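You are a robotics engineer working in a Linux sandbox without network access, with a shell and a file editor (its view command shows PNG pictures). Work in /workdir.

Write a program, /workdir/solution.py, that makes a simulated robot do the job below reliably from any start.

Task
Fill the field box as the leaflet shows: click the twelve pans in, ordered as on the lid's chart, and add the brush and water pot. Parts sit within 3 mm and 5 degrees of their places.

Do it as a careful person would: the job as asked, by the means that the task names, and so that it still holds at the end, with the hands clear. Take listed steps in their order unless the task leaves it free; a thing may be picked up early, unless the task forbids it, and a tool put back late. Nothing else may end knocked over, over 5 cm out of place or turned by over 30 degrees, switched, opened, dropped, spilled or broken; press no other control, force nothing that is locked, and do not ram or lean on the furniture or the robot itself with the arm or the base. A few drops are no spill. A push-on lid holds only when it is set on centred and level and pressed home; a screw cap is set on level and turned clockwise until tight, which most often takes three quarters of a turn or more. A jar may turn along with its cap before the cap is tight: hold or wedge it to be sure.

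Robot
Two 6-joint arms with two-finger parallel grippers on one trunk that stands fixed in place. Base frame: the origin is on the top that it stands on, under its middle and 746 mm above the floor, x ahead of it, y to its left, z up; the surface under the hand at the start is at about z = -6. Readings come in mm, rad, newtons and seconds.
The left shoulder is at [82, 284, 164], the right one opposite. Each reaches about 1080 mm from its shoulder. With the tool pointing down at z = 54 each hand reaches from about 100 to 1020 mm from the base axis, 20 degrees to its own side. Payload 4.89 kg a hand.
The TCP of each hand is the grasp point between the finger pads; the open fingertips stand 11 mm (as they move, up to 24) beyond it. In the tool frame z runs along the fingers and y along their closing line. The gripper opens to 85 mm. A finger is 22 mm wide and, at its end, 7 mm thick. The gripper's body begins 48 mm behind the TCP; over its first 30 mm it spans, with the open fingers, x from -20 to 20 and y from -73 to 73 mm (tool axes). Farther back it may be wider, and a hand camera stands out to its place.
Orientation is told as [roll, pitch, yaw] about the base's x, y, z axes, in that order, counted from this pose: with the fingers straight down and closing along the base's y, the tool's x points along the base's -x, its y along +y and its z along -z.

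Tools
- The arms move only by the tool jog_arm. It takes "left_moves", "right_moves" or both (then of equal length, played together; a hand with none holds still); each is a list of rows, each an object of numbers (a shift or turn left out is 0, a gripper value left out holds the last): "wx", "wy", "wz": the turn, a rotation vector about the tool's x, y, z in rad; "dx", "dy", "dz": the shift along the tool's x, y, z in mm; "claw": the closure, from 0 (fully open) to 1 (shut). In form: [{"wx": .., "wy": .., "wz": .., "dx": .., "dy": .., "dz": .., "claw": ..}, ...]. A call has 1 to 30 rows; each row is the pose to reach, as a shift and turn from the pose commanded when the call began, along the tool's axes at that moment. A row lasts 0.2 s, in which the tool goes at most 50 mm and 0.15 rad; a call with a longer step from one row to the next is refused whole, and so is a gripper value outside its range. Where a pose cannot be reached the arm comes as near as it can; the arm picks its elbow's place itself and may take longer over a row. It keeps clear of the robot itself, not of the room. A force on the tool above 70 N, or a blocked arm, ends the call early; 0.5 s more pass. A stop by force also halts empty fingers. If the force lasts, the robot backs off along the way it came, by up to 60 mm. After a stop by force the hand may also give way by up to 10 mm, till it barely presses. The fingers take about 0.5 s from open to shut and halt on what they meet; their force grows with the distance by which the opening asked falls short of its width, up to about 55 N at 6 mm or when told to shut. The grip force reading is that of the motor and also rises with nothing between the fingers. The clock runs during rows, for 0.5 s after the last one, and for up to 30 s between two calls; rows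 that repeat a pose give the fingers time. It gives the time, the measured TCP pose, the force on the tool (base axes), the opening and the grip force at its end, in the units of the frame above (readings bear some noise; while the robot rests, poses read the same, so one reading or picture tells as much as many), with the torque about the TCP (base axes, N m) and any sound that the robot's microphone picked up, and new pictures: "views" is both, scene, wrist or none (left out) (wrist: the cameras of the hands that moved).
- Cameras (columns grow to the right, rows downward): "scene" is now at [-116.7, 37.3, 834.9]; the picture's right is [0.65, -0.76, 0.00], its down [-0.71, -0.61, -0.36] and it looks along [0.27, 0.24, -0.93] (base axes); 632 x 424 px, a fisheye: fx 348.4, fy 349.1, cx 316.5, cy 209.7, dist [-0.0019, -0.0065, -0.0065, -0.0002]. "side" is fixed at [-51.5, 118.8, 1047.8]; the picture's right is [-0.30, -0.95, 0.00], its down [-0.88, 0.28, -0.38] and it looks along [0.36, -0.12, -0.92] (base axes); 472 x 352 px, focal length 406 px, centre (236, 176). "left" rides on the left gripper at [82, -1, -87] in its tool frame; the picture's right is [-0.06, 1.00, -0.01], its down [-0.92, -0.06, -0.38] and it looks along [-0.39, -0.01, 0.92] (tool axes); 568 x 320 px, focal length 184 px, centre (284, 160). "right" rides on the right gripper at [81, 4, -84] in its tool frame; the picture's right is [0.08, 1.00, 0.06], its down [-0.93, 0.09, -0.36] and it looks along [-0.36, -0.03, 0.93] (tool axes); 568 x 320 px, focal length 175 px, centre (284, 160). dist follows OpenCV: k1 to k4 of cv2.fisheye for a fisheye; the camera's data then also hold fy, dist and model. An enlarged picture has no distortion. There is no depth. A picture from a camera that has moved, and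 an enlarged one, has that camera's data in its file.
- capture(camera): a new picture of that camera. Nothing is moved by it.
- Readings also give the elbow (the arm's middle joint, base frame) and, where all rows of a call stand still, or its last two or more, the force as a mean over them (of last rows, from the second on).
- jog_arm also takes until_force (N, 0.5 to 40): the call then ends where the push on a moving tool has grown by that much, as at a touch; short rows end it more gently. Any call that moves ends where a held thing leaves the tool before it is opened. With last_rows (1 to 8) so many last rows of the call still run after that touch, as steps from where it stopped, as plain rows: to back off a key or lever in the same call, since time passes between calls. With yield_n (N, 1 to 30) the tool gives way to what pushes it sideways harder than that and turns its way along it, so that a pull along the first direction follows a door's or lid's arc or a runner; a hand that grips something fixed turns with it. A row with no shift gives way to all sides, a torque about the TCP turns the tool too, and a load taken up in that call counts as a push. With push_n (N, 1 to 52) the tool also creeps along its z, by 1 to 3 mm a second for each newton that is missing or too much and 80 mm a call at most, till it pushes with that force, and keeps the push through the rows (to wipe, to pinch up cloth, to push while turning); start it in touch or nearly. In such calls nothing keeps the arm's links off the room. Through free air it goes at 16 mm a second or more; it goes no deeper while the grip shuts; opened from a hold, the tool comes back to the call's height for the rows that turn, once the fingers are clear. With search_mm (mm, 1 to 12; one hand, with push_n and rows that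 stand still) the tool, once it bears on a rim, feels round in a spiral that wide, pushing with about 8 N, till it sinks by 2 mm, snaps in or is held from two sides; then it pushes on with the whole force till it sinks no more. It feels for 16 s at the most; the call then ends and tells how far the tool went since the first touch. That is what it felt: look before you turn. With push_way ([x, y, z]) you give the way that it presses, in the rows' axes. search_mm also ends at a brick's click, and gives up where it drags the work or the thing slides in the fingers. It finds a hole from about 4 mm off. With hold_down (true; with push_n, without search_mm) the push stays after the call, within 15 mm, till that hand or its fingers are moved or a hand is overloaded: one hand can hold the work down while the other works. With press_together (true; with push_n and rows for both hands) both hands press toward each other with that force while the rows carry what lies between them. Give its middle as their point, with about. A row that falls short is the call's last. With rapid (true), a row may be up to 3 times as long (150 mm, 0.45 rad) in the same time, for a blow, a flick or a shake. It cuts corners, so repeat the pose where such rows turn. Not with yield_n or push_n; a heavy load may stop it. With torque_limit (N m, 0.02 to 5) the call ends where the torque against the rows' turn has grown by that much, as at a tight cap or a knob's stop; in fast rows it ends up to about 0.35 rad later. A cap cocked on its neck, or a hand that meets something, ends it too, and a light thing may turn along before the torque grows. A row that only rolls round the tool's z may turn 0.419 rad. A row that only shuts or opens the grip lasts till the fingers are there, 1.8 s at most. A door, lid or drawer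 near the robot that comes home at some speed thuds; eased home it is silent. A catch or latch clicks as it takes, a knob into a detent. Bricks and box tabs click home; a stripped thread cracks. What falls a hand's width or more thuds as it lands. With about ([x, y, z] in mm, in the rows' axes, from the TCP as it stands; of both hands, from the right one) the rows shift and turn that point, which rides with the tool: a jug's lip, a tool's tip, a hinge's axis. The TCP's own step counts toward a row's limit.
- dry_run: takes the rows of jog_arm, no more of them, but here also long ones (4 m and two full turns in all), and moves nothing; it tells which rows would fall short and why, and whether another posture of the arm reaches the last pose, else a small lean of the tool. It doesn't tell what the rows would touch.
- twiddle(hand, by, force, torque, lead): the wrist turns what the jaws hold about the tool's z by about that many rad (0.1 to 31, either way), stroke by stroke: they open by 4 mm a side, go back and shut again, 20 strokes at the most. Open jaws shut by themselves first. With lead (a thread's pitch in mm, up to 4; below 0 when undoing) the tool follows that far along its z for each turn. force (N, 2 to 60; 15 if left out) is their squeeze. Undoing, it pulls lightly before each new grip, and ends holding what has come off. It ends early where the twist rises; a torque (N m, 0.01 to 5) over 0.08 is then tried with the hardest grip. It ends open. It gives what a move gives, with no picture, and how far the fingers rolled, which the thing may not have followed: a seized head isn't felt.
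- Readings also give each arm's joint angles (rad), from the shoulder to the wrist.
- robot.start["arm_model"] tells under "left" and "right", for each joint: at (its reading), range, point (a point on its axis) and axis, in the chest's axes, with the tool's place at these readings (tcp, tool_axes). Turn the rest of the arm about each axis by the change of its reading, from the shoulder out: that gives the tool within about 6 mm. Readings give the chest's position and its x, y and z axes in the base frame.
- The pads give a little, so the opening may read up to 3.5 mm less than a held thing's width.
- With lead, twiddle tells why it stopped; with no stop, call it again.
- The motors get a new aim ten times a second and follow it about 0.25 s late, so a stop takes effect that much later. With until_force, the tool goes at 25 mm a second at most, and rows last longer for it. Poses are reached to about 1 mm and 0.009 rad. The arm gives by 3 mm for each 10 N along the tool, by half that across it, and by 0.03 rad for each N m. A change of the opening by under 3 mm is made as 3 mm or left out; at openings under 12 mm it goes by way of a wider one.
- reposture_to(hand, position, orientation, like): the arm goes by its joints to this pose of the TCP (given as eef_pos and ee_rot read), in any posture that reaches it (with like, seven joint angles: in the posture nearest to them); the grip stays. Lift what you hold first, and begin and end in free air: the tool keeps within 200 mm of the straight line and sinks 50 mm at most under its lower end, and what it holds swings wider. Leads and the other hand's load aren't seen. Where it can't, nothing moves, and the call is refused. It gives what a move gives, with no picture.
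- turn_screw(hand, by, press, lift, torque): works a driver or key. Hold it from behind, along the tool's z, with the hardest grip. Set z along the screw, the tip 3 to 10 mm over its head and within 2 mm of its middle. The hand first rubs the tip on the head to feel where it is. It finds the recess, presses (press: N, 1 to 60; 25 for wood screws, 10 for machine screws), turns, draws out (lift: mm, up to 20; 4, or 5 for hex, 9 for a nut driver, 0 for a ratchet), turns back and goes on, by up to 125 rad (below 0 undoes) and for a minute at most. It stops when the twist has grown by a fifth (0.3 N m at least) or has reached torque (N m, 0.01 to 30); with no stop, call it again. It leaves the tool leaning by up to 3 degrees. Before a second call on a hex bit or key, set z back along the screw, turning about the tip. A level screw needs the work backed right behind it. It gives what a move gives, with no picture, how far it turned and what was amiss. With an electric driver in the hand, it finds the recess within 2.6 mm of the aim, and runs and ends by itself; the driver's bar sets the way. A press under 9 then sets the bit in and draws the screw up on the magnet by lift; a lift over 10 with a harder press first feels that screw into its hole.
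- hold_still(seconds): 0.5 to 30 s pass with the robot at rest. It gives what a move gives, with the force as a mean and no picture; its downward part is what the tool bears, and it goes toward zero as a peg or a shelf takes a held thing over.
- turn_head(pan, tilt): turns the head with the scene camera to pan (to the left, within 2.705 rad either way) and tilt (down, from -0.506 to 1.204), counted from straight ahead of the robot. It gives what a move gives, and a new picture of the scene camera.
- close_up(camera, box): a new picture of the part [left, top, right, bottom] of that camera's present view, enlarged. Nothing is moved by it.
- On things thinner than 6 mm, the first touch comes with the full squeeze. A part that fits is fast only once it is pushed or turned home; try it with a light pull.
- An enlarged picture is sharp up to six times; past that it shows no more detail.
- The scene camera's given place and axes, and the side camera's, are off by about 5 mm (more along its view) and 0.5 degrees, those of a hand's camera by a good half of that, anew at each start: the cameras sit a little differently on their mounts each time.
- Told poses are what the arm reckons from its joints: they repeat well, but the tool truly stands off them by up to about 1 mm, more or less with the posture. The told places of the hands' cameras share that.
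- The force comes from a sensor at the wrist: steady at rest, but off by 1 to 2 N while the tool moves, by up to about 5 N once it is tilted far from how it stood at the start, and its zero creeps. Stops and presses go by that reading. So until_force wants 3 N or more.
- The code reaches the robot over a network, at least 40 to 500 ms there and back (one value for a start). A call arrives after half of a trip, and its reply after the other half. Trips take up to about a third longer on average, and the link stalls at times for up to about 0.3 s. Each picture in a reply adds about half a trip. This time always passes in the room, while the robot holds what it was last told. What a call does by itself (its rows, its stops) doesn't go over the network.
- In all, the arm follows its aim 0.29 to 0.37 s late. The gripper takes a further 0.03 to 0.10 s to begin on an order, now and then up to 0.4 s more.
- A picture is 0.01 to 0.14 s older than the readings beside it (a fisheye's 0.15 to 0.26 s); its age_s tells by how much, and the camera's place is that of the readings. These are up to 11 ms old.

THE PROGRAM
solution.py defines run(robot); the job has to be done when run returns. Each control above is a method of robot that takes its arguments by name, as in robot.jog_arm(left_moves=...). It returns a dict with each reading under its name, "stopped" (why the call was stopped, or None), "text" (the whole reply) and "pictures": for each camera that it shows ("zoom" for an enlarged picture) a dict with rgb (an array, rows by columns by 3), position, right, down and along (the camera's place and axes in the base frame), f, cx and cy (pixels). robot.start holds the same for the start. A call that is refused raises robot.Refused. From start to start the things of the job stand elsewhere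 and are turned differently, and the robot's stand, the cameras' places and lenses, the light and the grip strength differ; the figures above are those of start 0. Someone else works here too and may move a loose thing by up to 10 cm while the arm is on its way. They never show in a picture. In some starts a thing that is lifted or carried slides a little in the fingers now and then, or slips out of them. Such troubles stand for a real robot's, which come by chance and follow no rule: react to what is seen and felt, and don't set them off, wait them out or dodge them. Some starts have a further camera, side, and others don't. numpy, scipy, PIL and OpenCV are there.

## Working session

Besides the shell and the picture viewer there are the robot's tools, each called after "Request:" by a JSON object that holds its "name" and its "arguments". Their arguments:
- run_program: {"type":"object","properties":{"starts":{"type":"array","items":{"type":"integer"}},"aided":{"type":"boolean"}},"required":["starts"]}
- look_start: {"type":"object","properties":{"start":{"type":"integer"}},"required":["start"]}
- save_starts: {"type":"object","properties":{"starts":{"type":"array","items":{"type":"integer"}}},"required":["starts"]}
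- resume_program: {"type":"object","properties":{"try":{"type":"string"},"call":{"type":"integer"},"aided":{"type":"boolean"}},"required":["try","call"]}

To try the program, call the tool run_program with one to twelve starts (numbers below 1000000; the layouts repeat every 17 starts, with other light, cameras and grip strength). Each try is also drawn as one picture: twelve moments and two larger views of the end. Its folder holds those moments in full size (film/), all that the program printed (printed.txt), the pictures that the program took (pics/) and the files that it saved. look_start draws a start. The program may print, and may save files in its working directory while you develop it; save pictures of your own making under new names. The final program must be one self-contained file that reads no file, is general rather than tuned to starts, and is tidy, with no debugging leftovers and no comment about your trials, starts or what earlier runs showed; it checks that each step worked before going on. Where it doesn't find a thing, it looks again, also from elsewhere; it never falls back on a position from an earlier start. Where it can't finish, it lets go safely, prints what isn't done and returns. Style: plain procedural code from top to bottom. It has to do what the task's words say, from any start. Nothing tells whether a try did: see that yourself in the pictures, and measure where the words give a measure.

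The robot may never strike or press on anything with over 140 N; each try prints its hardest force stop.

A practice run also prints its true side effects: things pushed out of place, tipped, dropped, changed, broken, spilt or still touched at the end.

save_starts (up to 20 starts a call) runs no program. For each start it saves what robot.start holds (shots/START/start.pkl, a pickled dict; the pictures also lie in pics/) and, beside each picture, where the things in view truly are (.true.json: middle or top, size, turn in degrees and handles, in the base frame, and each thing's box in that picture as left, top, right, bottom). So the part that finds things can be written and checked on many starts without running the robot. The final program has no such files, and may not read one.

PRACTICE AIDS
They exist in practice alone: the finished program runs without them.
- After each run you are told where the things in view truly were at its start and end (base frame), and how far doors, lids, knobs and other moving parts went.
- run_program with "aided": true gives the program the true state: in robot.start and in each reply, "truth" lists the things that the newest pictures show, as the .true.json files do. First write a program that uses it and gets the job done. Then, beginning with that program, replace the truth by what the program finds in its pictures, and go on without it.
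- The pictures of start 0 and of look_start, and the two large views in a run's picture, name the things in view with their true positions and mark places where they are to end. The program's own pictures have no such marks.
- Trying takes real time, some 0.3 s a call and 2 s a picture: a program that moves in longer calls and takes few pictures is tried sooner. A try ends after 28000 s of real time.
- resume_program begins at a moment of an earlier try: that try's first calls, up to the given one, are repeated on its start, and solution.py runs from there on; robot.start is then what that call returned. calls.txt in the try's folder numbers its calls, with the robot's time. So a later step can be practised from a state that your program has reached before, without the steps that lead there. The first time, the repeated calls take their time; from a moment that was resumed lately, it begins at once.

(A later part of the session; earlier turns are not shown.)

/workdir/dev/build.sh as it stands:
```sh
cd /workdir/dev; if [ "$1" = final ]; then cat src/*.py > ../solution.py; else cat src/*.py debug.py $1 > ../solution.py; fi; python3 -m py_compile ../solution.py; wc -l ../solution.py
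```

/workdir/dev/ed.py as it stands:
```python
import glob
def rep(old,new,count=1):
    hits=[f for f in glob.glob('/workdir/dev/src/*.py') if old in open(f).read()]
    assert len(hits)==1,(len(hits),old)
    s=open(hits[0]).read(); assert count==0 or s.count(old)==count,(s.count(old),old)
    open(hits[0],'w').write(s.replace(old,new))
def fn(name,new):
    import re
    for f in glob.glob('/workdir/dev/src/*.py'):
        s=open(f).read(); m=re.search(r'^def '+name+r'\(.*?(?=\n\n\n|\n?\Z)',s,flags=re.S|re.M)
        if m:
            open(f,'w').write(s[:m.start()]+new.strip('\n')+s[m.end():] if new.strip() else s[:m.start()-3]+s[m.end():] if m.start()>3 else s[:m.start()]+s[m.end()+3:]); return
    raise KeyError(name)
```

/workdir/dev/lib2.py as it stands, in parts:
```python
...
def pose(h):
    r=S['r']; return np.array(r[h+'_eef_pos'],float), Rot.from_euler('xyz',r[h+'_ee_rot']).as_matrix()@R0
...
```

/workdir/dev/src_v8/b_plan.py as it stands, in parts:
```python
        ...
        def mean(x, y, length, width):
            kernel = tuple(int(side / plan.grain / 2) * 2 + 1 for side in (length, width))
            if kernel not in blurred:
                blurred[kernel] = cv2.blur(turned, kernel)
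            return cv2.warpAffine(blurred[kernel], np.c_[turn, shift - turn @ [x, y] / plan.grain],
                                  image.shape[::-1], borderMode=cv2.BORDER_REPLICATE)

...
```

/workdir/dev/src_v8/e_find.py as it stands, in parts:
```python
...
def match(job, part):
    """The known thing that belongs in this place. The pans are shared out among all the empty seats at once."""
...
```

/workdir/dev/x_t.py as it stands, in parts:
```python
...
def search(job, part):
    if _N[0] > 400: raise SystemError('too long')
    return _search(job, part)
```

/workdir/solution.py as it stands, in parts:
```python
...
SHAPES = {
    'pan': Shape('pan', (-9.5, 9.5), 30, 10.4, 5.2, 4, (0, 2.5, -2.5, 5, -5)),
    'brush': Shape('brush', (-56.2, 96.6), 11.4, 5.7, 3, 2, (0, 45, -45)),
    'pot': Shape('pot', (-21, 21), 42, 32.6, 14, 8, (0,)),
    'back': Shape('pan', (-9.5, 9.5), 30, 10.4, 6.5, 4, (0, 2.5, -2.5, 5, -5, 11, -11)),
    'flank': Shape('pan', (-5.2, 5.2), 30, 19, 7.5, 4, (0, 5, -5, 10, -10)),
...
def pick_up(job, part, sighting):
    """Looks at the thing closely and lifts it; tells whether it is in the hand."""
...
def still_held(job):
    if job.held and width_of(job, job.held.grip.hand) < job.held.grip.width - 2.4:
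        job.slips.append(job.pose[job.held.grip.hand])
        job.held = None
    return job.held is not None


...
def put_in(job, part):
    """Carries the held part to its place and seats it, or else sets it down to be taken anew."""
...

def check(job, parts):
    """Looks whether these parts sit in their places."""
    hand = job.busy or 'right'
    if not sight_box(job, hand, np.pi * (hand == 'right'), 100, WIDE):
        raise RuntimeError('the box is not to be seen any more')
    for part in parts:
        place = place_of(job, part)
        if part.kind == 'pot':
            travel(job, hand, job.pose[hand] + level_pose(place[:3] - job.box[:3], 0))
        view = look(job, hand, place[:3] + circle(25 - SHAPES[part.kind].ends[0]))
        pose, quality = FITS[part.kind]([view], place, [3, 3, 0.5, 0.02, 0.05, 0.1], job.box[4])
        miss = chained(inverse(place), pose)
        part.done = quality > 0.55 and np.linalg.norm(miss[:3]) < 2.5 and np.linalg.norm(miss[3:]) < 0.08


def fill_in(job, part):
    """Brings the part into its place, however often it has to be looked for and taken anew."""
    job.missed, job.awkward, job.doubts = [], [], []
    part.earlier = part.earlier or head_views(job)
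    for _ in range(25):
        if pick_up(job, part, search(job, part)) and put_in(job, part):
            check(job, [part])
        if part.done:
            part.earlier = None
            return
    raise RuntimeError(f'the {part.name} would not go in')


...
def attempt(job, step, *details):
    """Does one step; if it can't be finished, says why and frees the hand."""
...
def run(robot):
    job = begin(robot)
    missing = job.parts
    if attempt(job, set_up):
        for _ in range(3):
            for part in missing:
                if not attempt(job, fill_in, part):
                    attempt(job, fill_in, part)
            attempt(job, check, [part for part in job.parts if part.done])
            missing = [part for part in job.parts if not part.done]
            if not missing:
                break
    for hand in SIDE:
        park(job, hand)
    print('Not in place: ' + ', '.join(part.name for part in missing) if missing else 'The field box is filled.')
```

View /workdir/runs/055_start510/film.png

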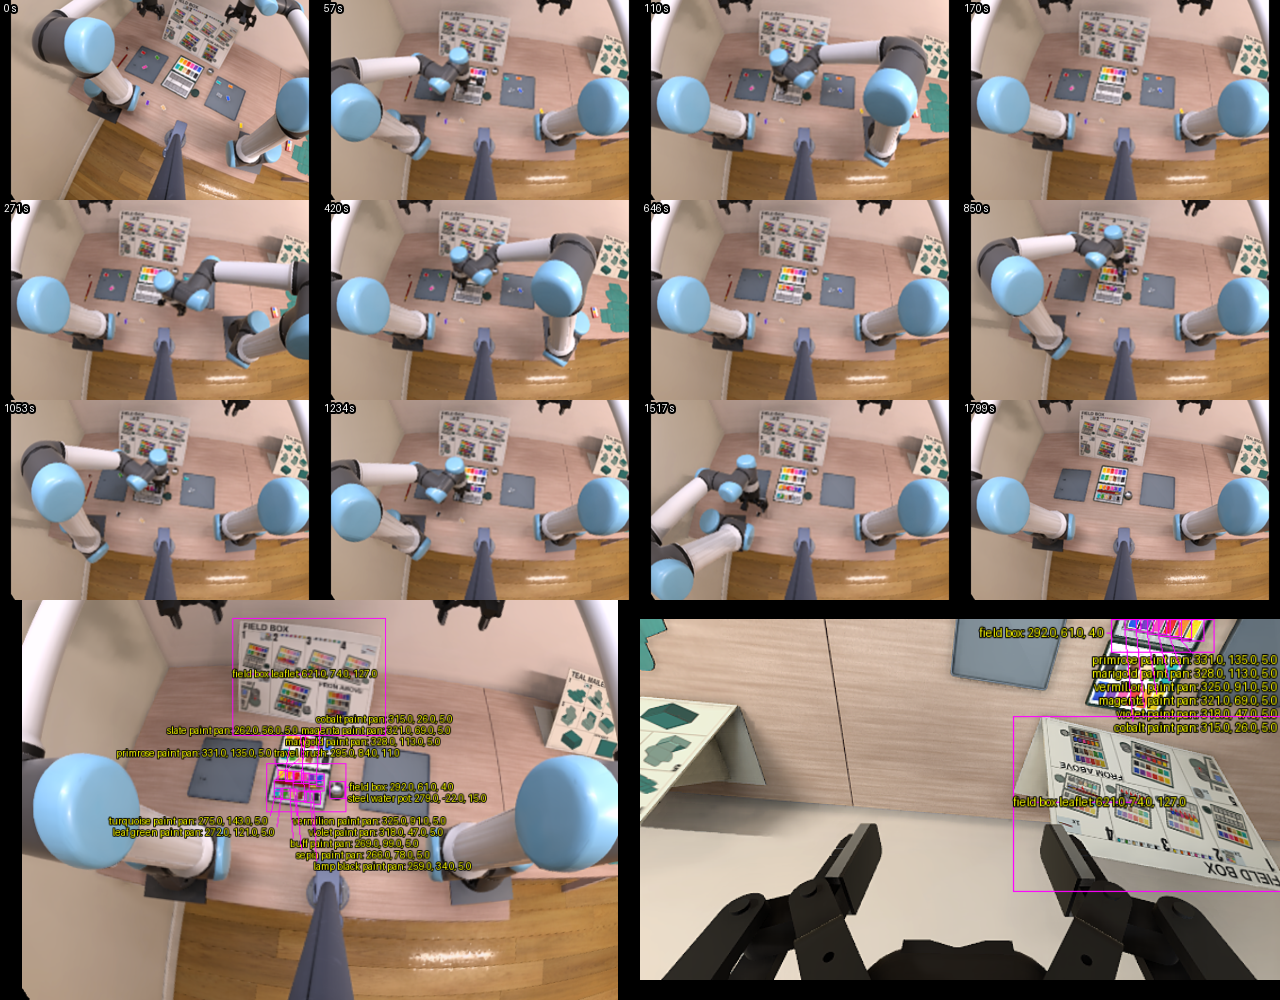

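Request:
{"name": "run_program", "arguments": {"starts": [519,520,521,522,523,524,525,526]}}

```text
start 519: the program ran to its end; ended at 1263 s after 821 calls; force stops 0; side effects: none; picture: runs/056_start519/film.png
truly, at the start (base frame, mm): field box middle [286.0, -93.0, 3.0], turned -92.0 degrees; travel brush middle [376.0, 295.0, -1.0], turned -37.0 degrees; steel water pot middle [62.0, -62.0, 10.0], turned 83.0 degrees; primrose paint pan middle [448.0, -242.0, -1.0], turned -156.0 degrees; marigold paint pan middle [351.0, -279.0, 5.0], turned 30.0 degrees; vermilion paint pan middle [380.0, 93.0, 4.0], turned 166.0 degrees; magenta paint pan middle [297.0, -266.0, 5.0], turned -54.0 degrees; violet paint pan middle [280.0, 210.0, 4.0], turned 76.0 degrees; cobalt paint pan middle [315.0, -363.0, 5.0], turned 87.0 degrees; turquoise paint pan middle [465.0, 44.0, -1.0], turned 173.0 degrees; leaf green paint pan middle [353.0, 190.0, 4.0], turned 37.0 degrees; buff paint pan middle [551.0, -312.0, -1.0], turned -17.0 degrees; sepia paint pan middle [226.0, 332.0, -1.0], turned 165.0 degrees; slate paint pan middle [339.0, -326.0, 5.0], turned 130.0 degrees; lamp black paint pan middle [131.0, 59.0, -1.0], turned 20.0 degrees; field box leaflet middle [608.0, -65.0, 127.0], turned -93.0 degrees
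truly, at the end (base frame, mm): field box middle [294.0, -101.0, 3.0], turned -100.0 degrees; travel brush middle [299.0, -76.0, 11.0], turned -100.0 degrees; steel water pot middle [280.0, -182.0, 15.0], turned 34.0 degrees; primrose paint pan middle [335.0, -27.0, 5.0], turned -100.0 degrees; marigold paint pan middle [331.0, -49.0, 5.0], turned 80.0 degrees; vermilion paint pan middle [328.0, -71.0, 5.0], turned 81.0 degrees; magenta paint pan middle [324.0, -93.0, 5.0], turned 80.0 degrees; violet paint pan middle [320.0, -114.0, 5.0], turned -100.0 degrees; cobalt paint pan middle [317.0, -136.0, 5.0], turned -100.0 degrees; turquoise paint pan middle [280.0, -18.0, 5.0], turned 80.0 degrees; leaf green paint pan middle [276.0, -40.0, 5.0], turned 81.0 degrees; buff paint pan middle [272.0, -61.0, 5.0], turned 81.0 degrees; sepia paint pan middle [269.0, -83.0, 5.0], turned -99.0 degrees; slate paint pan middle [265.0, -105.0, 5.0], turned -100.0 degrees; lamp black paint pan middle [261.0, -127.0, 5.0], turned -100.0 degrees
truly, parts that move: field box lid turns from 0 (shut) to 180 (open) degrees: 180 at the start, 180 to 180 on the way, 180 at the end
The field box is filled.

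start 520: the program ran to its end; ended at 1267 s after 1034 calls; force stops 0; side effects: none; picture: runs/056_start520/film.png
truly, at the start (base frame, mm): field box middle [309.0, -81.0, 8.0], turned -93.0 degrees; travel brush middle [337.0, 345.0, 4.0], turned -4.0 degrees; steel water pot middle [473.0, -326.0, 15.0], turned 110.0 degrees; primrose paint pan middle [264.0, -391.0, 9.0], turned -120.0 degrees; marigold paint pan middle [299.0, -284.0, 9.0], turned -82.0 degrees; vermilion paint pan middle [256.0, 255.0, 9.0], turned -72.0 degrees; magenta paint pan middle [349.0, 157.0, 9.0], turned 39.0 degrees; violet paint pan middle [461.0, 68.0, 3.0], turned 167.0 degrees; cobalt paint pan middle [326.0, -327.0, 9.0], turned -97.0 degrees; turquoise paint pan middle [226.0, 337.0, 3.0], turned -7.0 degrees; leaf green paint pan middle [396.0, 92.0, 9.0], turned 170.0 degrees; buff paint pan middle [437.0, -167.0, 3.0], turned 13.0 degrees; sepia paint pan middle [216.0, -364.0, 9.0], turned -56.0 degrees; slate paint pan middle [335.0, -259.0, 9.0], turned -69.0 degrees; lamp black paint pan middle [122.0, -20.0, 3.0], turned -146.0 degrees; field box leaflet middle [642.0, -111.0, 131.0], turned -97.0 degrees
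truly, at the end (base frame, mm): field box middle [308.0, -78.0, 8.0], turned -93.0 degrees; travel brush middle [309.0, -52.0, 15.0], turned -94.0 degrees; steel water pot middle [303.0, -165.0, 19.0], turned -164.0 degrees; primrose paint pan middle [342.0, 3.0, 9.0], turned 86.0 degrees; marigold paint pan middle [341.0, -20.0, 9.0], turned -93.0 degrees; vermilion paint pan middle [339.0, -43.0, 9.0], turned -93.0 degrees; magenta paint pan middle [338.0, -66.0, 9.0], turned -93.0 degrees; violet paint pan middle [337.0, -89.0, 9.0], turned 87.0 degrees; cobalt paint pan middle [335.0, -112.0, 9.0], turned -93.0 degrees; turquoise paint pan middle [283.0, 6.0, 9.0], turned 87.0 degrees; leaf green paint pan middle [282.0, -17.0, 9.0], turned 87.0 degrees; buff paint pan middle [281.0, -40.0, 9.0], turned 87.0 degrees; sepia paint pan middle [279.0, -63.0, 9.0], turned 87.0 degrees; slate paint pan middle [278.0, -86.0, 9.0], turned -93.0 degrees; lamp black paint pan middle [277.0, -109.0, 9.0], turned -94.0 degrees; field box leaflet middle [642.0, -111.0, 131.0], turned -97.0 degrees
truly, parts that move: field box lid turns from 0 (shut) to 180 (open) degrees: 180 at the start, 180 to 180 on the way, 180 at the end
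The field box is filled.

start 521: the program ran to its end; ended at 1221 s after 800 calls; force stops 0; side effects: none; picture: runs/056_start521/film.png
truly, at the start (base frame, mm): field box middle [296.0, -84.0, 1.0], turned -88.0 degrees; travel brush middle [280.0, 295.0, -3.0], turned 178.0 degrees; steel water pot middle [42.0, -159.0, 8.0], turned -167.0 degrees; primrose paint pan middle [345.0, -501.0, -4.0], turned 97.0 degrees; marigold paint pan middle [279.0, 147.0, 2.0], turned 1.0 degrees; vermilion paint pan middle [392.0, -286.0, 2.0], turned 156.0 degrees; magenta paint pan middle [384.0, -338.0, 2.0], turned 28.0 degrees; violet paint pan middle [291.0, -313.0, 2.0], turned -1.0 degrees; cobalt paint pan middle [347.0, -271.0, 2.0], turned 65.0 degrees; turquoise paint pan middle [212.0, 187.0, 2.0], turned 159.0 degrees; leaf green paint pan middle [342.0, 112.0, 2.0], turned 135.0 degrees; buff paint pan middle [440.0, -182.0, -4.0], turned 84.0 degrees; sepia paint pan middle [171.0, -181.0, -4.0], turned 90.0 degrees; slate paint pan middle [360.0, 213.0, 2.0], turned -107.0 degrees; lamp black paint pan middle [457.0, 81.0, -4.0], turned -170.0 degrees; field box leaflet middle [594.0, -100.0, 123.0], turned -93.0 degrees
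truly, at the end (base frame, mm): field box middle [295.0, -81.0, 1.0], turned -89.0 degrees; travel brush middle [295.0, -56.0, 9.0], turned -89.0 degrees; steel water pot middle [297.0, -171.0, 13.0], turned -78.0 degrees; primrose paint pan middle [323.0, 4.0, 2.0], turned -89.0 degrees; marigold paint pan middle [324.0, -19.0, 2.0], turned -89.0 degrees; vermilion paint pan middle [324.0, -43.0, 2.0], turned -89.0 degrees; magenta paint pan middle [325.0, -67.0, 2.0], turned 91.0 degrees; violet paint pan middle [326.0, -90.0, 2.0], turned 92.0 degrees; cobalt paint pan middle [326.0, -114.0, 2.0], turned 91.0 degrees; turquoise paint pan middle [263.0, 3.0, 2.0], turned 91.0 degrees; leaf green paint pan middle [264.0, -21.0, 2.0], turned 91.0 degrees; buff paint pan middle [264.0, -44.0, 2.0], turned 91.0 degrees; sepia paint pan middle [265.0, -68.0, 2.0], turned -88.0 degrees; slate paint pan middle [265.0, -92.0, 2.0], turned 91.0 degrees; lamp black paint pan middle [266.0, -115.0, 2.0], turned 91.0 degrees; field box leaflet middle [594.0, -100.0, 123.0], turned -93.0 degrees
truly, parts that move: field box lid turns from 0 (shut) to 180 (open) degrees: 180 at the start, 180 to 180 on the way, 180 at the end
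The field box is filled.

start 522: the program ran to its end; ended at 1295 s after 1013 calls; force stops 0; side effects: none; picture: runs/056_start522/film.png
truly, at the start (base frame, mm): field box middle [252.0, -36.0, 1.0], turned -82.0 degrees; travel brush middle [333.0, 268.0, 6.0], turned 70.0 degrees; steel water pot middle [277.0, -453.0, 7.0], turned -7.0 degrees; primrose paint pan middle [172.0, -261.0, -4.0], turned -145.0 degrees; marigold paint pan middle [334.0, 170.0, 2.0], turned 55.0 degrees; vermilion paint pan middle [298.0, -203.0, 3.0], turned 124.0 degrees; magenta paint pan middle [328.0, -244.0, 3.0], turned -48.0 degrees; violet paint pan middle [59.0, 82.0, -4.0], turned 36.0 degrees; cobalt paint pan middle [276.0, 210.0, 2.0], turned -85.0 degrees; turquoise paint pan middle [112.0, 61.0, -4.0], turned -23.0 degrees; leaf green paint pan middle [387.0, -280.0, 3.0], turned 27.0 degrees; buff paint pan middle [396.0, -124.0, -4.0], turned -93.0 degrees; sepia paint pan middle [270.0, 382.0, -4.0], turned 93.0 degrees; slate paint pan middle [388.0, -215.0, 3.0], turned -169.0 degrees; lamp black paint pan middle [426.0, 201.0, -4.0], turned 96.0 degrees; field box leaflet middle [593.0, -23.0, 124.0], turned -87.0 degrees
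truly, at the end (base frame, mm): field box middle [251.0, -35.0, 1.0], turned -83.0 degrees; travel brush middle [249.0, -8.0, 8.0], turned -83.0 degrees; steel water pot middle [261.0, -119.0, 12.0], turned -91.0 degrees; primrose paint pan middle [270.0, 49.0, 2.0], turned -83.0 degrees; marigold paint pan middle [273.0, 27.0, 2.0], turned -83.0 degrees; vermilion paint pan middle [276.0, 4.0, 2.0], turned -83.0 degrees; magenta paint pan middle [279.0, -18.0, 2.0], turned 97.0 degrees; violet paint pan middle [281.0, -41.0, 2.0], turned -83.0 degrees; cobalt paint pan middle [284.0, -63.0, 2.0], turned -83.0 degrees; turquoise paint pan middle [213.0, 42.0, 2.0], turned -83.0 degrees; leaf green paint pan middle [216.0, 20.0, 2.0], turned 97.0 degrees; buff paint pan middle [219.0, -3.0, 2.0], turned -83.0 degrees; sepia paint pan middle [221.0, -25.0, 2.0], turned -83.0 degrees; slate paint pan middle [224.0, -48.0, 2.0], turned -83.0 degrees; lamp black paint pan middle [227.0, -70.0, 2.0], turned 97.0 degrees
truly, parts that move: field box lid turns from 0 (shut) to 180 (open) degrees: 180 at the start, 180 to 180 on the way, 180 at the end
The field box is filled.

start 523: the program ran to its end; ended at 1082 s after 943 calls; force stops 0; side effects: none; picture: runs/056_start523/film.png
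truly, at the start (base frame, mm): field box middle [243.0, -18.0, 9.0], turned -91.0 degrees; travel brush middle [289.0, 417.0, 10.0], turned 65.0 degrees; steel water pot middle [212.0, -320.0, 21.0], turned -75.0 degrees; primrose paint pan middle [482.0, -286.0, 4.0], turned 21.0 degrees; marigold paint pan middle [308.0, 255.0, 10.0], turned -26.0 degrees; vermilion paint pan middle [402.0, -275.0, 10.0], turned -160.0 degrees; magenta paint pan middle [240.0, 296.0, 10.0], turned 147.0 degrees; violet paint pan middle [224.0, 168.0, 10.0], turned -92.0 degrees; cobalt paint pan middle [299.0, 167.0, 10.0], turned -90.0 degrees; turquoise paint pan middle [270.0, -273.0, 10.0], turned -139.0 degrees; leaf green paint pan middle [285.0, -213.0, 10.0], turned -176.0 degrees; buff paint pan middle [360.0, -124.0, 4.0], turned -152.0 degrees; sepia paint pan middle [113.0, 142.0, 4.0], turned 155.0 degrees; slate paint pan middle [367.0, -206.0, 10.0], turned 70.0 degrees; lamp black paint pan middle [343.0, 185.0, 10.0], turned 62.0 degrees; field box leaflet middle [567.0, -31.0, 132.0], turned -93.0 degrees
truly, at the end (base frame, mm): field box middle [244.0, -16.0, 9.0], turned -91.0 degrees; travel brush middle [244.0, 10.0, 16.0], turned -91.0 degrees; steel water pot middle [242.0, -102.0, 20.0], turned -32.0 degrees; primrose paint pan middle [275.0, 65.0, 10.0], turned -91.0 degrees; marigold paint pan middle [275.0, 43.0, 10.0], turned -92.0 degrees; vermilion paint pan middle [274.0, 20.0, 10.0], turned -91.0 degrees; magenta paint pan middle [273.0, -3.0, 10.0], turned -91.0 degrees; violet paint pan middle [273.0, -26.0, 10.0], turned 89.0 degrees; cobalt paint pan middle [272.0, -49.0, 10.0], turned -91.0 degrees; turquoise paint pan middle [217.0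, 67.0, 10.0], turned -91.0 degrees; leaf green paint pan middle [216.0, 44.0, 10.0], turned -91.0 degrees; buff paint pan middle [216.0, 21.0, 10.0], turned -91.0 degrees; sepia paint pan middle [215.0, -2.0, 10.0], turned -92.0 degrees; slate paint pan middle [215.0, -24.0, 10.0], turned 88.0 degrees; lamp black paint pan middle [214.0, -47.0, 10.0], turned -91.0 degrees
truly, parts that move: field box lid turns from 0 (shut) to 180 (open) degrees: 180 at the start, 180 to 180 on the way, 180 at the end
The field box is filled.

start 524: the program ran to its end; ended at 961 s after 785 calls; force stops 0; side effects: none; picture: runs/056_start524/film.png
truly, at the start (base frame, mm): field box middle [298.0, -99.0, 7.0], turned -90.0 degrees; travel brush middle [180.0, 263.0, 17.0], turned 147.0 degrees; steel water pot middle [55.0, -163.0, 15.0], turned -177.0 degrees; primrose paint pan middle [464.0, -411.0, 2.0], turned 41.0 degrees; marigold paint pan middle [361.0, 129.0, 9.0], turned 93.0 degrees; vermilion paint pan middle [344.0, 264.0, 9.0], turned -105.0 degrees; magenta paint pan middle [398.0, -342.0, 8.0], turned -18.0 degrees; violet paint pan middle [394.0, 322.0, 2.0], turned -21.0 degrees; cobalt paint pan middle [316.0, 132.0, 9.0], turned 15.0 degrees; turquoise paint pan middle [388.0, -301.0, 8.0], turned 88.0 degrees; leaf green paint pan middle [331.0, -367.0, 8.0], turned 104.0 degrees; buff paint pan middle [478.0, -283.0, 2.0], turned 35.0 degrees; sepia paint pan middle [148.0, 66.0, 2.0], turned -106.0 degrees; slate paint pan middle [323.0, -291.0, 8.0], turned -112.0 degrees; lamp black paint pan middle [473.0, 126.0, 2.0], turned 67.0 degrees; field box leaflet middle [625.0, -70.0, 129.0], turned -85.0 degrees
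truly, at the end (base frame, mm): field box middle [298.0, -101.0, 7.0], turned -89.0 degrees; travel brush middle [297.0, -74.0, 16.0], turned -89.0 degrees; steel water pot middle [299.0, -194.0, 20.0], turned -85.0 degrees; primrose paint pan middle [328.0, -12.0, 9.0], turned 91.0 degrees; marigold paint pan middle [328.0, -37.0, 9.0], turned 91.0 degrees; vermilion paint pan middle [329.0, -61.0, 9.0], turned 91.0 degrees; magenta paint pan middle [329.0, -86.0, 9.0], turned 91.0 degrees; violet paint pan middle [329.0, -111.0, 9.0], turned -89.0 degrees; cobalt paint pan middle [330.0, -136.0, 9.0], turned -89.0 degrees; turquoise paint pan middle [265.0, -13.0, 9.0], turned 91.0 degrees; leaf green paint pan middle [265.0, -37.0, 9.0], turned -89.0 degrees; buff paint pan middle [265.0, -62.0, 9.0], turned 91.0 degrees; sepia paint pan middle [266.0, -87.0, 9.0], turned 91.0 degrees; slate paint pan middle [266.0, -112.0, 9.0], turned -89.0 degrees; lamp black paint pan middle [266.0, -137.0, 9.0], turned -89.0 degrees
truly, parts that move: field box lid turns from 0 (shut) to 180 (open) degrees: 180 at the start, 180 to 180 on the way, 180 at the end
The field box is filled.

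start 525: the program ran to its end; ended at 954 s after 793 calls; force stops 0; side effects: none; picture: runs/056_start525/film.png
truly, at the start (base frame, mm): field box middle [294.0, 56.0, 0.0], turned -92.0 degrees; travel brush middle [336.0, 456.0, -4.0], turned -35.0 degrees; steel water pot middle [441.0, -137.0, 7.0], turned -40.0 degrees; primrose paint pan middle [408.0, -69.0, -4.0], turned -120.0 degrees; marigold paint pan middle [280.0, 337.0, 1.0], turned 123.0 degrees; vermilion paint pan middle [339.0, -182.0, 2.0], turned -170.0 degrees; magenta paint pan middle [280.0, -237.0, 2.0], turned -179.0 degrees; violet paint pan middle [296.0, 253.0, 1.0], turned -135.0 degrees; cobalt paint pan middle [256.0, 393.0, 1.0], turned -153.0 degrees; turquoise paint pan middle [370.0, 273.0, 1.0], turned -150.0 degrees; leaf green paint pan middle [320.0, -229.0, 2.0], turned 98.0 degrees; buff paint pan middle [226.0, -301.0, 2.0], turned 90.0 degrees; sepia paint pan middle [484.0, 248.0, -4.0], turned -100.0 degrees; slate paint pan middle [255.0, -154.0, 2.0], turned -152.0 degrees; lamp black paint pan middle [137.0, 150.0, -4.0], turned 53.0 degrees; field box leaflet middle [617.0, 85.0, 123.0], turned -95.0 degrees
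truly, at the end (base frame, mm): field box middle [294.0, 60.0, 0.0], turned -97.0 degrees; travel brush middle [298.0, 86.0, 8.0], turned -97.0 degrees; steel water pot middle [284.0, -26.0, 12.0], turned 46.0 degrees; primrose paint pan middle [334.0, 139.0, 2.0], turned -96.0 degrees; marigold paint pan middle [331.0, 116.0, 2.0], turned -97.0 degrees; vermilion paint pan middle [328.0, 93.0, 2.0], turned -97.0 degrees; magenta paint pan middle [325.0, 70.0, 2.0], turned -97.0 degrees; violet paint pan middle [323.0, 47.0, 2.0], turned 83.0 degrees; cobalt paint pan middle [320.0, 24.0, 2.0], turned -97.0 degrees; turquoise paint pan middle [275.0, 146.0, 2.0], turned 84.0 degrees; leaf green paint pan middle [272.0, 123.0, 2.0], turned -96.0 degrees; buff paint pan middle [270.0, 100.0, 2.0], turned 83.0 degrees; sepia paint pan middle [267.0, 77.0, 2.0], turned 83.0 degrees; slate paint pan middle [264.0, 54.0, 2.0], turned -96.0 degrees; lamp black paint pan middle [261.0, 31.0, 2.0], turned -97.0 degrees; field box leaflet middle [618.0, 85.0, 123.0], turned -95.0 degrees
truly, parts that move: field box lid turns from 0 (shut) to 180 (open) degrees: 180 at the start, 180 to 180 on the way, 180 at the end
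The field box is filled.

start 526: the program ran to its end; ended at 934 s after 737 calls; force stops 0; side effects: none; picture: runs/056_start526/film.png
truly, at the start (base frame, mm): field box middle [294.0, -60.0, 6.0], turned -84.0 degrees; travel brush middle [248.0, 137.0, 12.0], turned -162.0 degrees; steel water pot middle [354.0, -345.0, 20.0], turned 64.0 degrees; primrose paint pan middle [395.0, -152.0, 1.0], turned 44.0 degrees; marigold paint pan middle [288.0, 228.0, 8.0], turned -40.0 degrees; vermilion paint pan middle [407.0, -293.0, 8.0], turned -58.0 degrees; magenta paint pan middle [243.0, 193.0, 8.0], turned -52.0 degrees; violet paint pan middle [361.0, 161.0, 8.0], turned -66.0 degrees; cobalt paint pan middle [331.0, -292.0, 8.0], turned -59.0 degrees; turquoise paint pan middle [405.0, -237.0, 8.0], turned -85.0 degrees; leaf green paint pan middle [327.0, -254.0, 8.0], turned -82.0 degrees; buff paint pan middle [504.0, -232.0, 1.0], turned 21.0 degrees; sepia paint pan middle [119.0, -35.0, 1.0], turned 122.0 degrees; slate paint pan middle [285.0, 292.0, 8.0], turned 122.0 degrees; lamp black paint pan middle [283.0, 399.0, 1.0], turned 69.0 degrees; field box leaflet middle [622.0, -3.0, 129.0], turned -87.0 degrees
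truly, at the end (base frame, mm): field box middle [293.0, -59.0, 6.0], turned -85.0 degrees; travel brush middle [291.0, -33.0, 15.0], turned -85.0 degrees; steel water pot middle [301.0, -153.0, 19.0], turned 158.0 degrees; primrose paint pan middle [317.0, 32.0, 8.0], turned 95.0 degrees; marigold paint pan middle [319.0, 7.0, 8.0], turned -85.0 degrees; vermilion paint pan middle [321.0, -17.0, 8.0], turned 95.0 degrees; magenta paint pan middle [323.0, -42.0, 8.0], turned -85.0 degrees; violet paint pan middle [325.0, -67.0, 8.0], turned -85.0 degrees; cobalt paint pan middle [328.0, -91.0, 8.0], turned 95.0 degrees; turquoise paint pan middle [254.0, 27.0, 8.0], turned 95.0 degrees; leaf green paint pan middle [256.0, 2.0, 8.0], turned 95.0 degrees; buff paint pan middle [258.0, -23.0, 8.0], turned 95.0 degrees; sepia paint pan middle [260.0, -48.0, 8.0], turned -85.0 degrees; slate paint pan middle [262.0, -72.0, 8.0], turned -85.0 degrees; lamp black paint pan middle [264.0, -97.0, 8.0], turned 95.0 degrees
truly, parts that move: field box lid turns from 0 (shut) to 180 (open) degrees: 180 at the start, 180 to 180 on the way, 180 at the end
The field box is filled.
```

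```bash
cd /workdir/dev; cat > endchk.py <<'EOF'
import numpy as np
# box, brush, pot, then the twelve pans in chart order: x y z turn
D = {
510:"292 61 4 -99;295 84 11 -99;279 -22 15 33;331 135 5 -99;328 113 5 -98;325 91 5 82;321 69 5 -99;318 47 5 81;315 26 5 -99;275 143 5 -98;272 121 5 -99;269 99 5 -99;266 78 5 81;262 56 5 82;259 34 5 81",
511:"272 -52 7 -75;266 -26 14 -75;295 -136 18 -88;280 36 8 -75;286 14 8 -75;292 -8 8 105;297 -31 8 -75;303 -53 8 -75;309 -76 8 105;223 21 8 105;228 -1 8 105;234 -24 8 -75;240 -46 8 105;246 -68 8 -75;252 -91 8 -75",
512:"301 -109 5 -90;301 -84 13 -89;302 -193 17 32;328 -28 7 91;329 -51 7 -89;329 -73 7 90;329 -96 7 -90;329 -118 7 91;329 -140 7 90;271 -29 7 -90;272 -51 7 91;272 -74 7 91;272 -96 7 -90;272 -118 7 90;272 -141 7 91",
513:"222 65 6 -96;225 91 14 -96;213 -27 19 -13;262 149 8 84;259 125 8 84;257 100 8 -96;254 76 8 -96;252 51 8 84;250 27 8 84;199 155 8 84;197 131 8 -96;194 106 8 85;192 82 8 -96;189 58 8 -96;187 33 8 84",
514:"286 -82 10 -77;280 -56 18 -77;306 -171 22 -95;297 10 11 103;302 -13 11 103;308 -37 11 -77;313 -61 11 103;319 -85 11 -77;324 -108 11 103;236 -4 11 104;241 -27 11 -77;247 -51 11 103;252 -75 11 103;258 -99 11 104;263 -122 11 103",
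515:"247 110 2 -86;245 137 10 -86;253 19 15 -42;271 199 4 94;273 175 4 -86;275 150 4 -86;277 126 4 -86;279 102 4 -85;280 78 4 -86;209 194 4 -86;211 170 4 94;213 146 4 94;215 122 4 -86;217 97 4 94;218 73 4 94",
516:"306 14 3 -91;307 41 11 -91;304 -73 15 -41;338 97 4 88;338 74 4 -92;337 51 4 -92;336 27 4 89;336 4 4 88;335 -19 4 89;279 99 4 89;278 75 4 88;278 52 4 89;277 29 4 89;276 6 4 89;276 -18 4 -91",
517:"301 -51 8 -71;293 -27 15 -71;329 -132 19 -49;301 36 9 -70;309 14 9 109;316 -7 9 -71;324 -29 9 -71;331 -50 9 109;339 -72 9 109;246 16 9 109;254 -5 9 109;261 -27 9 -71;269 -48 9 109;276 -69 9 110;284 -91 9 109",
518:"250 48 4 -97;253 75 12 -97;238 -43 16 -41;291 130 5 83;288 106 5 83;285 82 5 -97;282 58 5 83;279 34 5 83;276 10 5 83;230 137 5 83;227 114 5 83;224 90 5 83;221 66 5 -97;218 42 5 -98;215 18 5 -97",
519:"294 -101 3 -100;299 -76 11 -100;280 -182 15 34;335 -27 5 -100;331 -49 5 80;328 -71 5 81;324 -93 5 80;320 -114 5 -100;317 -136 5 -100;280 -18 5 80;276 -40 5 81;272 -61 5 81;269 -83 5 -99;265 -105 5 -100;261 -127 5 -100",
520:"308 -78 8 -93;309 -52 15 -94;303 -165 19 -164;342 3 9 86;341 -20 9 -93;339 -43 9 -93;338 -66 9 -93;337 -89 9 87;335 -112 9 -93;283 6 9 87;282 -17 9 87;281 -40 9 87;279 -63 9 87;278 -86 9 -93;277 -109 9 -94",
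521:"295 -81 1 -89;295 -56 9 -89;297 -171 13 -78;323 4 2 -89;324 -19 2 -89;324 -43 2 -89;325 -67 2 91;326 -90 2 92;326 -114 2 91;263 3 2 91;264 -21 2 91;264 -44 2 91;265 -68 2 -88;265 -92 2 91;266 -115 2 91",
522:"251 -35 1 -83;249 -8 8 -83;261 -119 12 -91;270 49 2 -83;273 27 2 -83;276 4 2 -83;279 -18 2 97;281 -41 2 -83;284 -63 2 -83;213 42 2 -83;216 20 2 97;219 -3 2 -83;221 -25 2 -83;224 -48 2 -83;227 -70 2 97",
523:"244 -16 9 -91;244 10 16 -91;242 -102 20 -32;275 65 10 -91;275 43 10 -92;274 20 10 -91;273 -3 10 -91;273 -26 10 89;272 -49 10 -91;217 67 10 -91;216 44 10 -91;216 21 10 -91;215 -2 10 -92;215 -24 10 88;214 -47 10 -91",
524:"298 -101 7 -89;297 -74 16 -89;299 -194 20 -85;328 -12 9 91;328 -37 9 91;329 -61 9 91;329 -86 9 91;329 -111 9 -89;330 -136 9 -89;265 -13 9 91;265 -37 9 -89;265 -62 9 91;266 -87 9 91;266 -112 9 -89;266 -137 9 -89",
525:"294 60 0 -97;298 86 8 -97;284 -26 12 46;334 139 2 -96;331 116 2 -97;328 93 2 -97;325 70 2 -97;323 47 2 83;320 24 2 -97;275 146 2 84;272 123 2 -96;270 100 2 83;267 77 2 83;264 54 2 -96;261 31 2 -97",
526:"293 -59 6 -85;291 -33 15 -85;301 -153 19 158;317 32 8 95;319 7 8 -85;321 -17 8 95;323 -42 8 -85;325 -67 8 -85;328 -91 8 95;254 27 8 95;256 2 8 95;258 -23 8 95;260 -48 8 -85;262 -72 8 -85;264 -97 8 95",
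}
N=np.array([[0,0],[114.7,0]]+[[(c-2.5)*23.6,30.2*r] for r in (1,-1) for c in range(6)])-[25.7,0]
for k,t in D.items():
    A=np.array([r.split() for r in t.split(';')],float); a=np.radians(A[0,3])
    P=(A[1:,:2]-A[0,:2])@np.array([[np.cos(a),-np.sin(a)],[np.sin(a),np.cos(a)]])
    s=(P[2:]*N[2:]).sum()/(N[2:]**2).sum(); e=np.linalg.norm(P-s*N,axis=1)
    print(k,f'size {s:.2f} | off mm: pans {e[2:].max():.1f} brush {e[0]:.1f} pot {e[1]:.1f} | deg: pans {abs((A[3:,3]-A[0,3]+90)%180-90).max():.0f} brush {abs((A[1,3]-A[0,3]+180)%360-180):.0f} | z over box: pans {set((A[3:,2]-A[0,2]).astype(int).tolist())} brush {A[1,2]-A[0,2]:.0f} pot {A[2,2]-A[0,2]:.0f}')
EOF
python3 endchk.py; ls ../runs/055_start510/pics | tail -8; ls ../runs/055_start510/film; cat $(ls ../runs/055_start510/pics/*.json | tail -1); cmp ../solution.py ../runs/056_start526/solution.py && echo same
```

```text
510 size 0.93 | off mm: pans 1.6 brush 1.0 pot 1.2 | deg: pans 1 brush 0 | z over box: pans {1} brush 7 pot 11
511 size 0.98 | off mm: pans 1.3 brush 1.7 pot 0.6 | deg: pans 0 brush 0 | z over box: pans {1} brush 7 pot 11
512 size 0.95 | off mm: pans 1.8 brush 0.6 pot 1.1 | deg: pans 1 brush 1 | z over box: pans {2} brush 8 pot 12
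513 size 1.04 | off mm: pans 1.3 brush 0.5 pot 0.7 | deg: pans 1 brush 0 | z over box: pans {2} brush 8 pot 13
514 size 1.03 | off mm: pans 0.7 brush 0.1 pot 1.0 | deg: pans 1 brush 0 | z over box: pans {1} brush 8 pot 12
515 size 1.03 | off mm: pans 1.2 brush 0.7 pot 0.4 | deg: pans 1 brush 0 | z over box: pans {2} brush 8 pot 13
516 size 0.99 | off mm: pans 1.6 brush 1.7 pot 1.1 | deg: pans 1 brush 0 | z over box: pans {1} brush 8 pot 12
517 size 0.96 | off mm: pans 1.1 brush 0.6 pot 0.2 | deg: pans 1 brush 0 | z over box: pans {1} brush 7 pot 11
518 size 1.02 | off mm: pans 0.7 brush 1.0 pot 1.3 | deg: pans 1 brush 0 | z over box: pans {1} brush 8 pot 12
519 size 0.94 | off mm: pans 1.0 brush 1.5 pot 1.2 | deg: pans 1 brush 0 | z over box: pans {2} brush 8 pot 12
520 size 0.97 | off mm: pans 0.7 brush 1.0 pot 0.6 | deg: pans 1 brush 1 | z over box: pans {1} brush 7 pot 11
521 size 1.00 | off mm: pans 0.8 brush 0.8 pot 1.3 | deg: pans 1 brush 0 | z over box: pans {1} brush 8 pot 12
522 size 0.96 | off mm: pans 1.1 brush 2.8 pot 0.7 | deg: pans 0 brush 0 | z over box: pans {1} brush 7 pot 11
523 size 0.97 | off mm: pans 1.0 brush 1.2 pot 0.5 | deg: pans 1 brush 0 | z over box: pans {1} brush 7 pot 11
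524 size 1.05 | off mm: pans 1.1 brush 0.5 pot 0.7 | deg: pans 0 brush 0 | z over box: pans {2} brush 9 pot 13
525 size 0.98 | off mm: pans 0.9 brush 1.4 pot 0.9 | deg: pans 1 brush 0 | z over box: pans {2} brush 8 pot 12
526 size 1.05 | off mm: pans 0.8 brush 0.9 pot 1.1 | deg: pans 0 brush 0 | z over box: pans {2} brush 9 pot 13
986_zoom.json
986_zoom.png
989_zoom.json
989_zoom.png
998_zoom.json
998_zoom.png
999_zoom.json
999_zoom.png
00_0s.png
01_57s.png
02_110s.png
03_170s.png
04_271s.png
05_420s.png
06_646s.png
07_850s.png
08_1053s.png
09_1234s.png
10_1517s.png
11_1799s.png
{"position": [281.6, 18.1, 164.1], "right": [-0.9864, 0.1638, -0.0109], "down": [0.1381, 0.8637, 0.4847], "along": [0.0888, 0.4767, -0.8746], "f": 745.7, "cx": 294.7, "cy": 60.4, "age_s": 0.029}same
```

```bash
cd /workdir/dev; cat >> endchk.py <<'EOF'
print('brush from the middle of the twelve pans, along / across the box')
for k,t in D.items():
    A=np.array([r.split() for r in t.split(';')],float); a=np.radians(A[0,3]); R=np.array([[np.cos(a),-np.sin(a)],[np.sin(a),np.cos(a)]])
    print(k,((A[1,:2]-A[3:,:2].mean(0))@R).round(1),end='; ')
EOF
python3 endchk.py | tail -1; echo; cd ..; for r in runs/04[0-9]_* runs/03[5-9]_*; do [ -f $r/log.txt ] && grep -B3 -E '^[0-9]+ check  \(brush\)' $r/log.txt | grep 'fit brush' | sed "s|^|${r#runs/} |" | cut -c1-170; done; cat dev/data.py
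```

```text
510 [ 0.3 -0. ]; 511 [-1.2  0.5]; 512 [-0.6  0.7]; 513 [0.  0.7]; 514 [0. 0.]; 515 [-1.   0.2]; 516 [-1.2 -0. ]; 517 [-0.5  0.7]; 518 [-1.1 -0.1]; 519 [-1.1  0.6]; 520 [-1.  -0.4]; 521 [0.5 0.4]; 522 [-2.4  0.7]; 523 [-0.9 -0.6]; 524 [-0.3 -0.2]; 525 [-1.1  0.4]; 526 [0.6 0.4]; 
045_start205 3308    fit brush (view3308) moved [-0.4 0.1 -0.1 0.000 0.027 0.001] q 1.00  ERR travel [-0.1 -0.7 0.0] -0 tilt 125
045_start209 5678    fit brush (view5678) moved [-1.4 0.1 0.0 -0.000 -0.008 0.004] q 1.00  ERR travel [-0.5 0.1 1.6] 0 tilt 0
045_start214 1891    fit brush (view1891) moved [-0.9 -0.2 0.2 0.000 -0.060 -0.016] q 1.00  ERR travel [0.1 -0.1 0.5] 0 tilt 45
045_start218 4119    fit brush (view4119) moved [2.7 0.2 0.0 0.000 0.053 -0.001] q 1.00  ERR travel [-0.2 -41.5 -0.7] 180 tilt 1
045_start218 4407    fit brush (view4407) moved [-0.7 -0.7 0.0 0.000 -0.002 -0.000] q 1.00  ERR travel [-0.4 0.6 0.4] -0 tilt 22
047_start316 1126    fit brush (view1126) moved [-1.5 0.4 0.0 -0.000 -0.001 0.000] q 0.97  ERR travel [0.2 -0.4 1.4] -1 tilt 1
048_start205 3695    fit brush (view3695) moved [-0.9 -0.5 -0.1 0.000 0.025 0.006] q 1.00  ERR travel [-0.3 -0.4 0.2] 0 tilt 119
048_start205 4004    fit brush (view4004) moved [1.7 0.1 -0.1 0.000 0.028 0.007] q 1.00  ERR travel [0.2 -0.8 0.1] 1 tilt 112
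048_start214 1870    fit brush (view1870) moved [-0.7 0.3 -0.0 -0.000 0.013 -0.001] q 1.00  ERR travel [0.1 0.3 0.9] 1 tilt 0
037_start102 981    fit brush (view981) moved [2.3 0.2 0.0 0.000 -0.004 -0.005] q 0.97  ERR travel [0.0 0.4 0.6] 0 tilt 0
037_start103 535    fit brush (view535) moved [-0.3 0.2 -0.0 -0.000 0.006 -0.002] q 1.00  ERR travel [-0.2 -0.3 0.4] 0 tilt 22
037_start104 548    fit brush (view548) moved [0.1 -0.8 0.0 0.000 -0.010 -0.001] q 1.00  ERR travel [0.8 0.4 0.1] 0 tilt 23
037_start108 548    fit brush (view548) moved [-1.2 0.2 0.0 0.000 -0.006 -0.002] q 1.00  ERR travel [-0.4 0.1 -0.0] 0 tilt 0
037_start111 583    fit brush (view583) moved [-0.8 -0.2 0.0 0.000 -0.005 0.007] q 0.97  ERR travel [-0.4 0.2 0.2] 0 tilt 0
037_start113 704    fit brush (view704) moved [0.5 -0.3 -0.0 0.000 0.006 0.009] q 1.00  ERR travel [-0.3 -0.1 0.1] 0 tilt 0
039_start103 705    fit brush (view705) moved [-0.2 -0.3 -0.0 -0.000 0.006 -0.001] q 1.00  ERR travel [-0.7 0.1 0.4] 0 tilt 112
039_start104 995    fit brush (view995) moved [-0.6 -0.2 0.0 -0.000 0.004 0.007] q 1.00  ERR travel [0.3 -0.5 -0.2] -0 tilt 23
039_start108 741    fit brush (view741) moved [0.6 0.1 0.0 0.000 -0.001 -0.005] q 1.00  ERR travel [0.7 0.5 0.4] 0 tilt 180
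039_start4 703    fit brush (view703) moved [-0.2 0.3 0.0 0.000 -0.005 0.001] q 1.00  ERR travel [0.9 0.4 0.5] 0 tilt 66
import pickle,glob,re,numpy as np,sys,cv2
np.set_printoptions(suppress=True,linewidth=200,precision=2)
for f in sorted(glob.glob('/workdir/dev/src/*.py')): exec(compile(open(f).read(),f,'exec'))
def sets(only=None):
    fs=sorted(glob.glob('/workdir/runs/*/D.pkl'),key=lambda f:int(re.search(r'start(\d+)',f)[1]))
    for f in fs:
        n=int(re.search(r'start(\d+)',f)[1])
        if only and n not in only: continue
        P=pickle.load(open(f,'rb'))['pics']
        for v in P.values(): v.rgb=v.rgb.astype(np.float32)
        yield n,P
def save(name,ims,cols):
    H=max(i.shape[0] for i in ims);W=max(i.shape[1] for i in ims);rows=-(-len(ims)//cols)
    M=np.zeros((rows*H,cols*W,3),np.uint8)
    for k,i in enumerate(ims):
        i=np.clip(np.nan_to_num(i),0,255).astype(np.uint8)
        M[k//cols*H:k//cols*H+i.shape[0],k%cols*W:k%cols*W+i.shape[1]]=i if i.ndim==3 else i[...,None]
    cv2.imwrite('/workdir/dev/'+name,M[...,::-1])
import json
def load(path):
    d=json.load(open(path.replace('.png','.json'))); d['rgb']=cv2.imread(path)[...,::-1]; return as_view(d)
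def runview(run,call):
    d=glob.glob(f'/workdir/runs/{run}')[0]; V=pickle.load(open(d+'/views.pkl','rb')); i,cam,box,table=V[call]
    f=sorted(glob.glob(d+'/pics/*zoom.png'),key=lambda f:int(f.split('/')[-1].split('_')[0]))[-len(V):][i]
    return SimpleNamespace(**cam,rgb=cv2.imread(f)[...,::-1].astype(np.float32),box=box,table=table,file=f)
def fits(runs,kind):
    for d in sorted(glob.glob(f'/workdir/runs/{runs}/fits.pkl')):
        run=d.split('/')[-2]; last=None
        for k,calls,guess,slack,s,r,T in pickle.load(open(d,'rb')):
            if k==kind and calls!=last: yield run,calls,[runview(run,c) for c in calls],guess,slack,s,r,T
            last=calls
def dots(v,pts,col=(255,0,255),im=None,r=0):
    im=v.rgb.astype(np.uint8).copy() if im is None else im
    for p in project(v,pts): cv2.circle(im,(int(p[0]),int(p[1])),r,col,-1)
    return im
```

```bash
cd /workdir; python3 - <<'EOF'
import re,glob,numpy as np
S={'pan':[],'brush':[],'pot':[]}
for f in sorted(glob.glob('runs/0[345][0-9]_*/log.txt')):
    if int(f[5:8])<35: continue
    L=open(f).read().split('\n')
    for i,l in enumerate(L):
        if re.match(r'\d+ check ',l):
            j=i-1
            while 'sight_box' not in L[j]:
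                m=re.search(r'fit (\w+) .*moved \[(.*?)\] q ([\d.]+)',L[j])
                if m and float(m[3])>.55: S[m[1]].append(np.array(m[2].split(),float))
                j-=1
for k,v in S.items():
    v=np.array(v); n=np.linalg.norm(v[:,:3],axis=1); print(k,len(v),'mean',v[:,:3].mean(0).round(2),'norm pct',np.percentile(n,[50,90,99]).round(2),np.sort(n)[-8:].round(2))
EOF
grep -B22 -E '^[0-9]+ check  \(brush\)' runs/037_start102/log.txt | cut -c1-180
```

```text
pan 697 mean [ 0.16 -0.04  0.25] norm pct [0.35 0.44 0.55] [0.55 0.57 0.57 0.59 0.62 0.64 0.67 0.86]
brush 59 mean [-0.27  0.11  0.  ] norm pct [0.82 1.79 5.86] [ 1.7   1.71  2.12  2.22  2.31  2.32  2.71 10.21]
pot 38 mean [-0.52  0.28  0.14] norm pct [0.7  1.16 1.39] [1.16 1.16 1.16 1.16 1.16 1.22 1.27 1.46]
960 notice (view960) 1 
      brush[323.0 465.5 3.1 0.000 0.000 2.985] ERR travel [-0.6 1.4 3.1] -1 tilt 0
960    fit brush (view957, view960) moved [-0.7 0.8 -4.1 0.000 0.005 0.021] q 1.00  ERR travel [-0.1 0.1 -1.2] 0 tilt 0
960    fit brush (view957, view960) moved [-5.5 0.6 -12.1 0.000 0.005 0.021] q 1.00  ERR travel [-0.1 0.1 -1.1] 0 tilt 0
960    fit brush (view957, view960) moved [-10.1 0.3 -20.2 -0.000 -0.000 0.022] q 1.00  ERR travel [-0.2 0.1 -1.1] 0 tilt 0
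960 inspect  left brush[327.1 463.1 3.1 0.000 0.000 2.985] ERR travel [3.5 -0.9 3.1] -1 tilt 0 -> brush[323.6 464.6 -1.1 0.000 0.005 3.005] ERR travel [-0.1 0.1 -1.2] 0 tilt 0  
962 approach  brush brush[323.6 464.6 -1.1 0.000 0.005 3.005] ERR travel [-0.1 0.1 -1.2] 0 tilt 0 -> grip left w11 yaw -0.14 lean 0 slide 0 sp 10 rise 0 True  
964 lower  left [315.5 465.7 20.7 0.000 -0.005 -0.136] 3 -> -0.85  
966 pick_up  brush brush[327.1 463.1 3.1 0.000 0.000 2.985] ERR travel [3.5 0.1 -51.9] -1 tilt 0 -> True  
966    width 10.6 10.63 35.7
969 sight_box  left 3.15 84.35 -> view969 [293.9 84.3 -0.3 -1.731 0.932] 
970    fit brush (view970) moved [-1.2 -1.1 0.6 0.000 0.014 0.013] q 0.68  ERR travel [-0.3 1.5 -1.8] 1 tilt 0
970 measure_held  -> True [9.4 0.6 -22.0 0.002 0.008 -3.136] 
972    jog left [295.8, 93.7, 49.9] [-1.6, -0.3, 1.0] 10.6  
973    jog left [295.9, 93.5, 31.7] [-1.5, 0.2, 1.1] 10.6  touch
973 lower  left [296.1 93.8 29.6 0.002 0.008 1.404] 1.50 -> 2.10  
974    jog left [295.9, 93.5, 31.8] [-1.5, 0.2, 1.1] 10.6  
974 press_home  brush [296.1 93.8 33.6 0.002 0.008 1.404] -> True  
974    let_go width 10.6
976 put_in  brush -> True  
980 sight_box  left 0.00 100 85 -> view980 [294.3 84.7 -0.3 -1.733 0.932] 
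981    fit brush (view981) moved [2.3 0.2 0.0 0.000 -0.004 -0.005] q 0.97  ERR travel [0.0 0.4 0.6] 0 tilt 0
981 check  (brush) -> None [True_] 
```

```bash
cd /workdir/dev; cp -r src src_v9; cat > /tmp/e.py <<'EOF'
import sys; sys.path.insert(0,'/workdir/dev')
from ed import *
rep('''def check(job, parts):
    """Looks whether these parts sit in their places."""''','''def check(job, parts, leeway):
    """Looks whether these parts sit within the leeway of their places."""''')
rep('np.linalg.norm(miss[:3]) < 2.5 and','np.linalg.norm(miss[:3]) < leeway and')
rep('''    for _ in range(25):
        if pick_up(job, part, search(job, part)) and put_in(job, part):
            check(job, [part])''','''    for count in range(25):
        if pick_up(job, part, search(job, part)) and put_in(job, part):
            check(job, [part], 1.8 if count < 4 else 2.5)''')
rep('attempt(job, check, [part for part in job.parts if part.done])','attempt(job, check, [part for part in job.parts if part.done], 2.7)')
rep('''        job.slips.append(job.pose[job.held.grip.hand])
''','''        print(f'The {SHAPES[job.held.thing.kind].upright} slipped out of the fingers.')
        job.slips.append(job.pose[job.held.grip.hand])
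''')
EOF
python3 /tmp/e.py; sh build.sh final; python3 lint.py; grep -n 'check(' ../solution.py; grep -n 'open(\|pickle\|truth' ../solution.py
```

```text
1474 ../solution.py
long lines: []
1396:def check(job, parts, leeway):
1417:            check(job, [part], 1.8 if count < 4 else 2.5)
```

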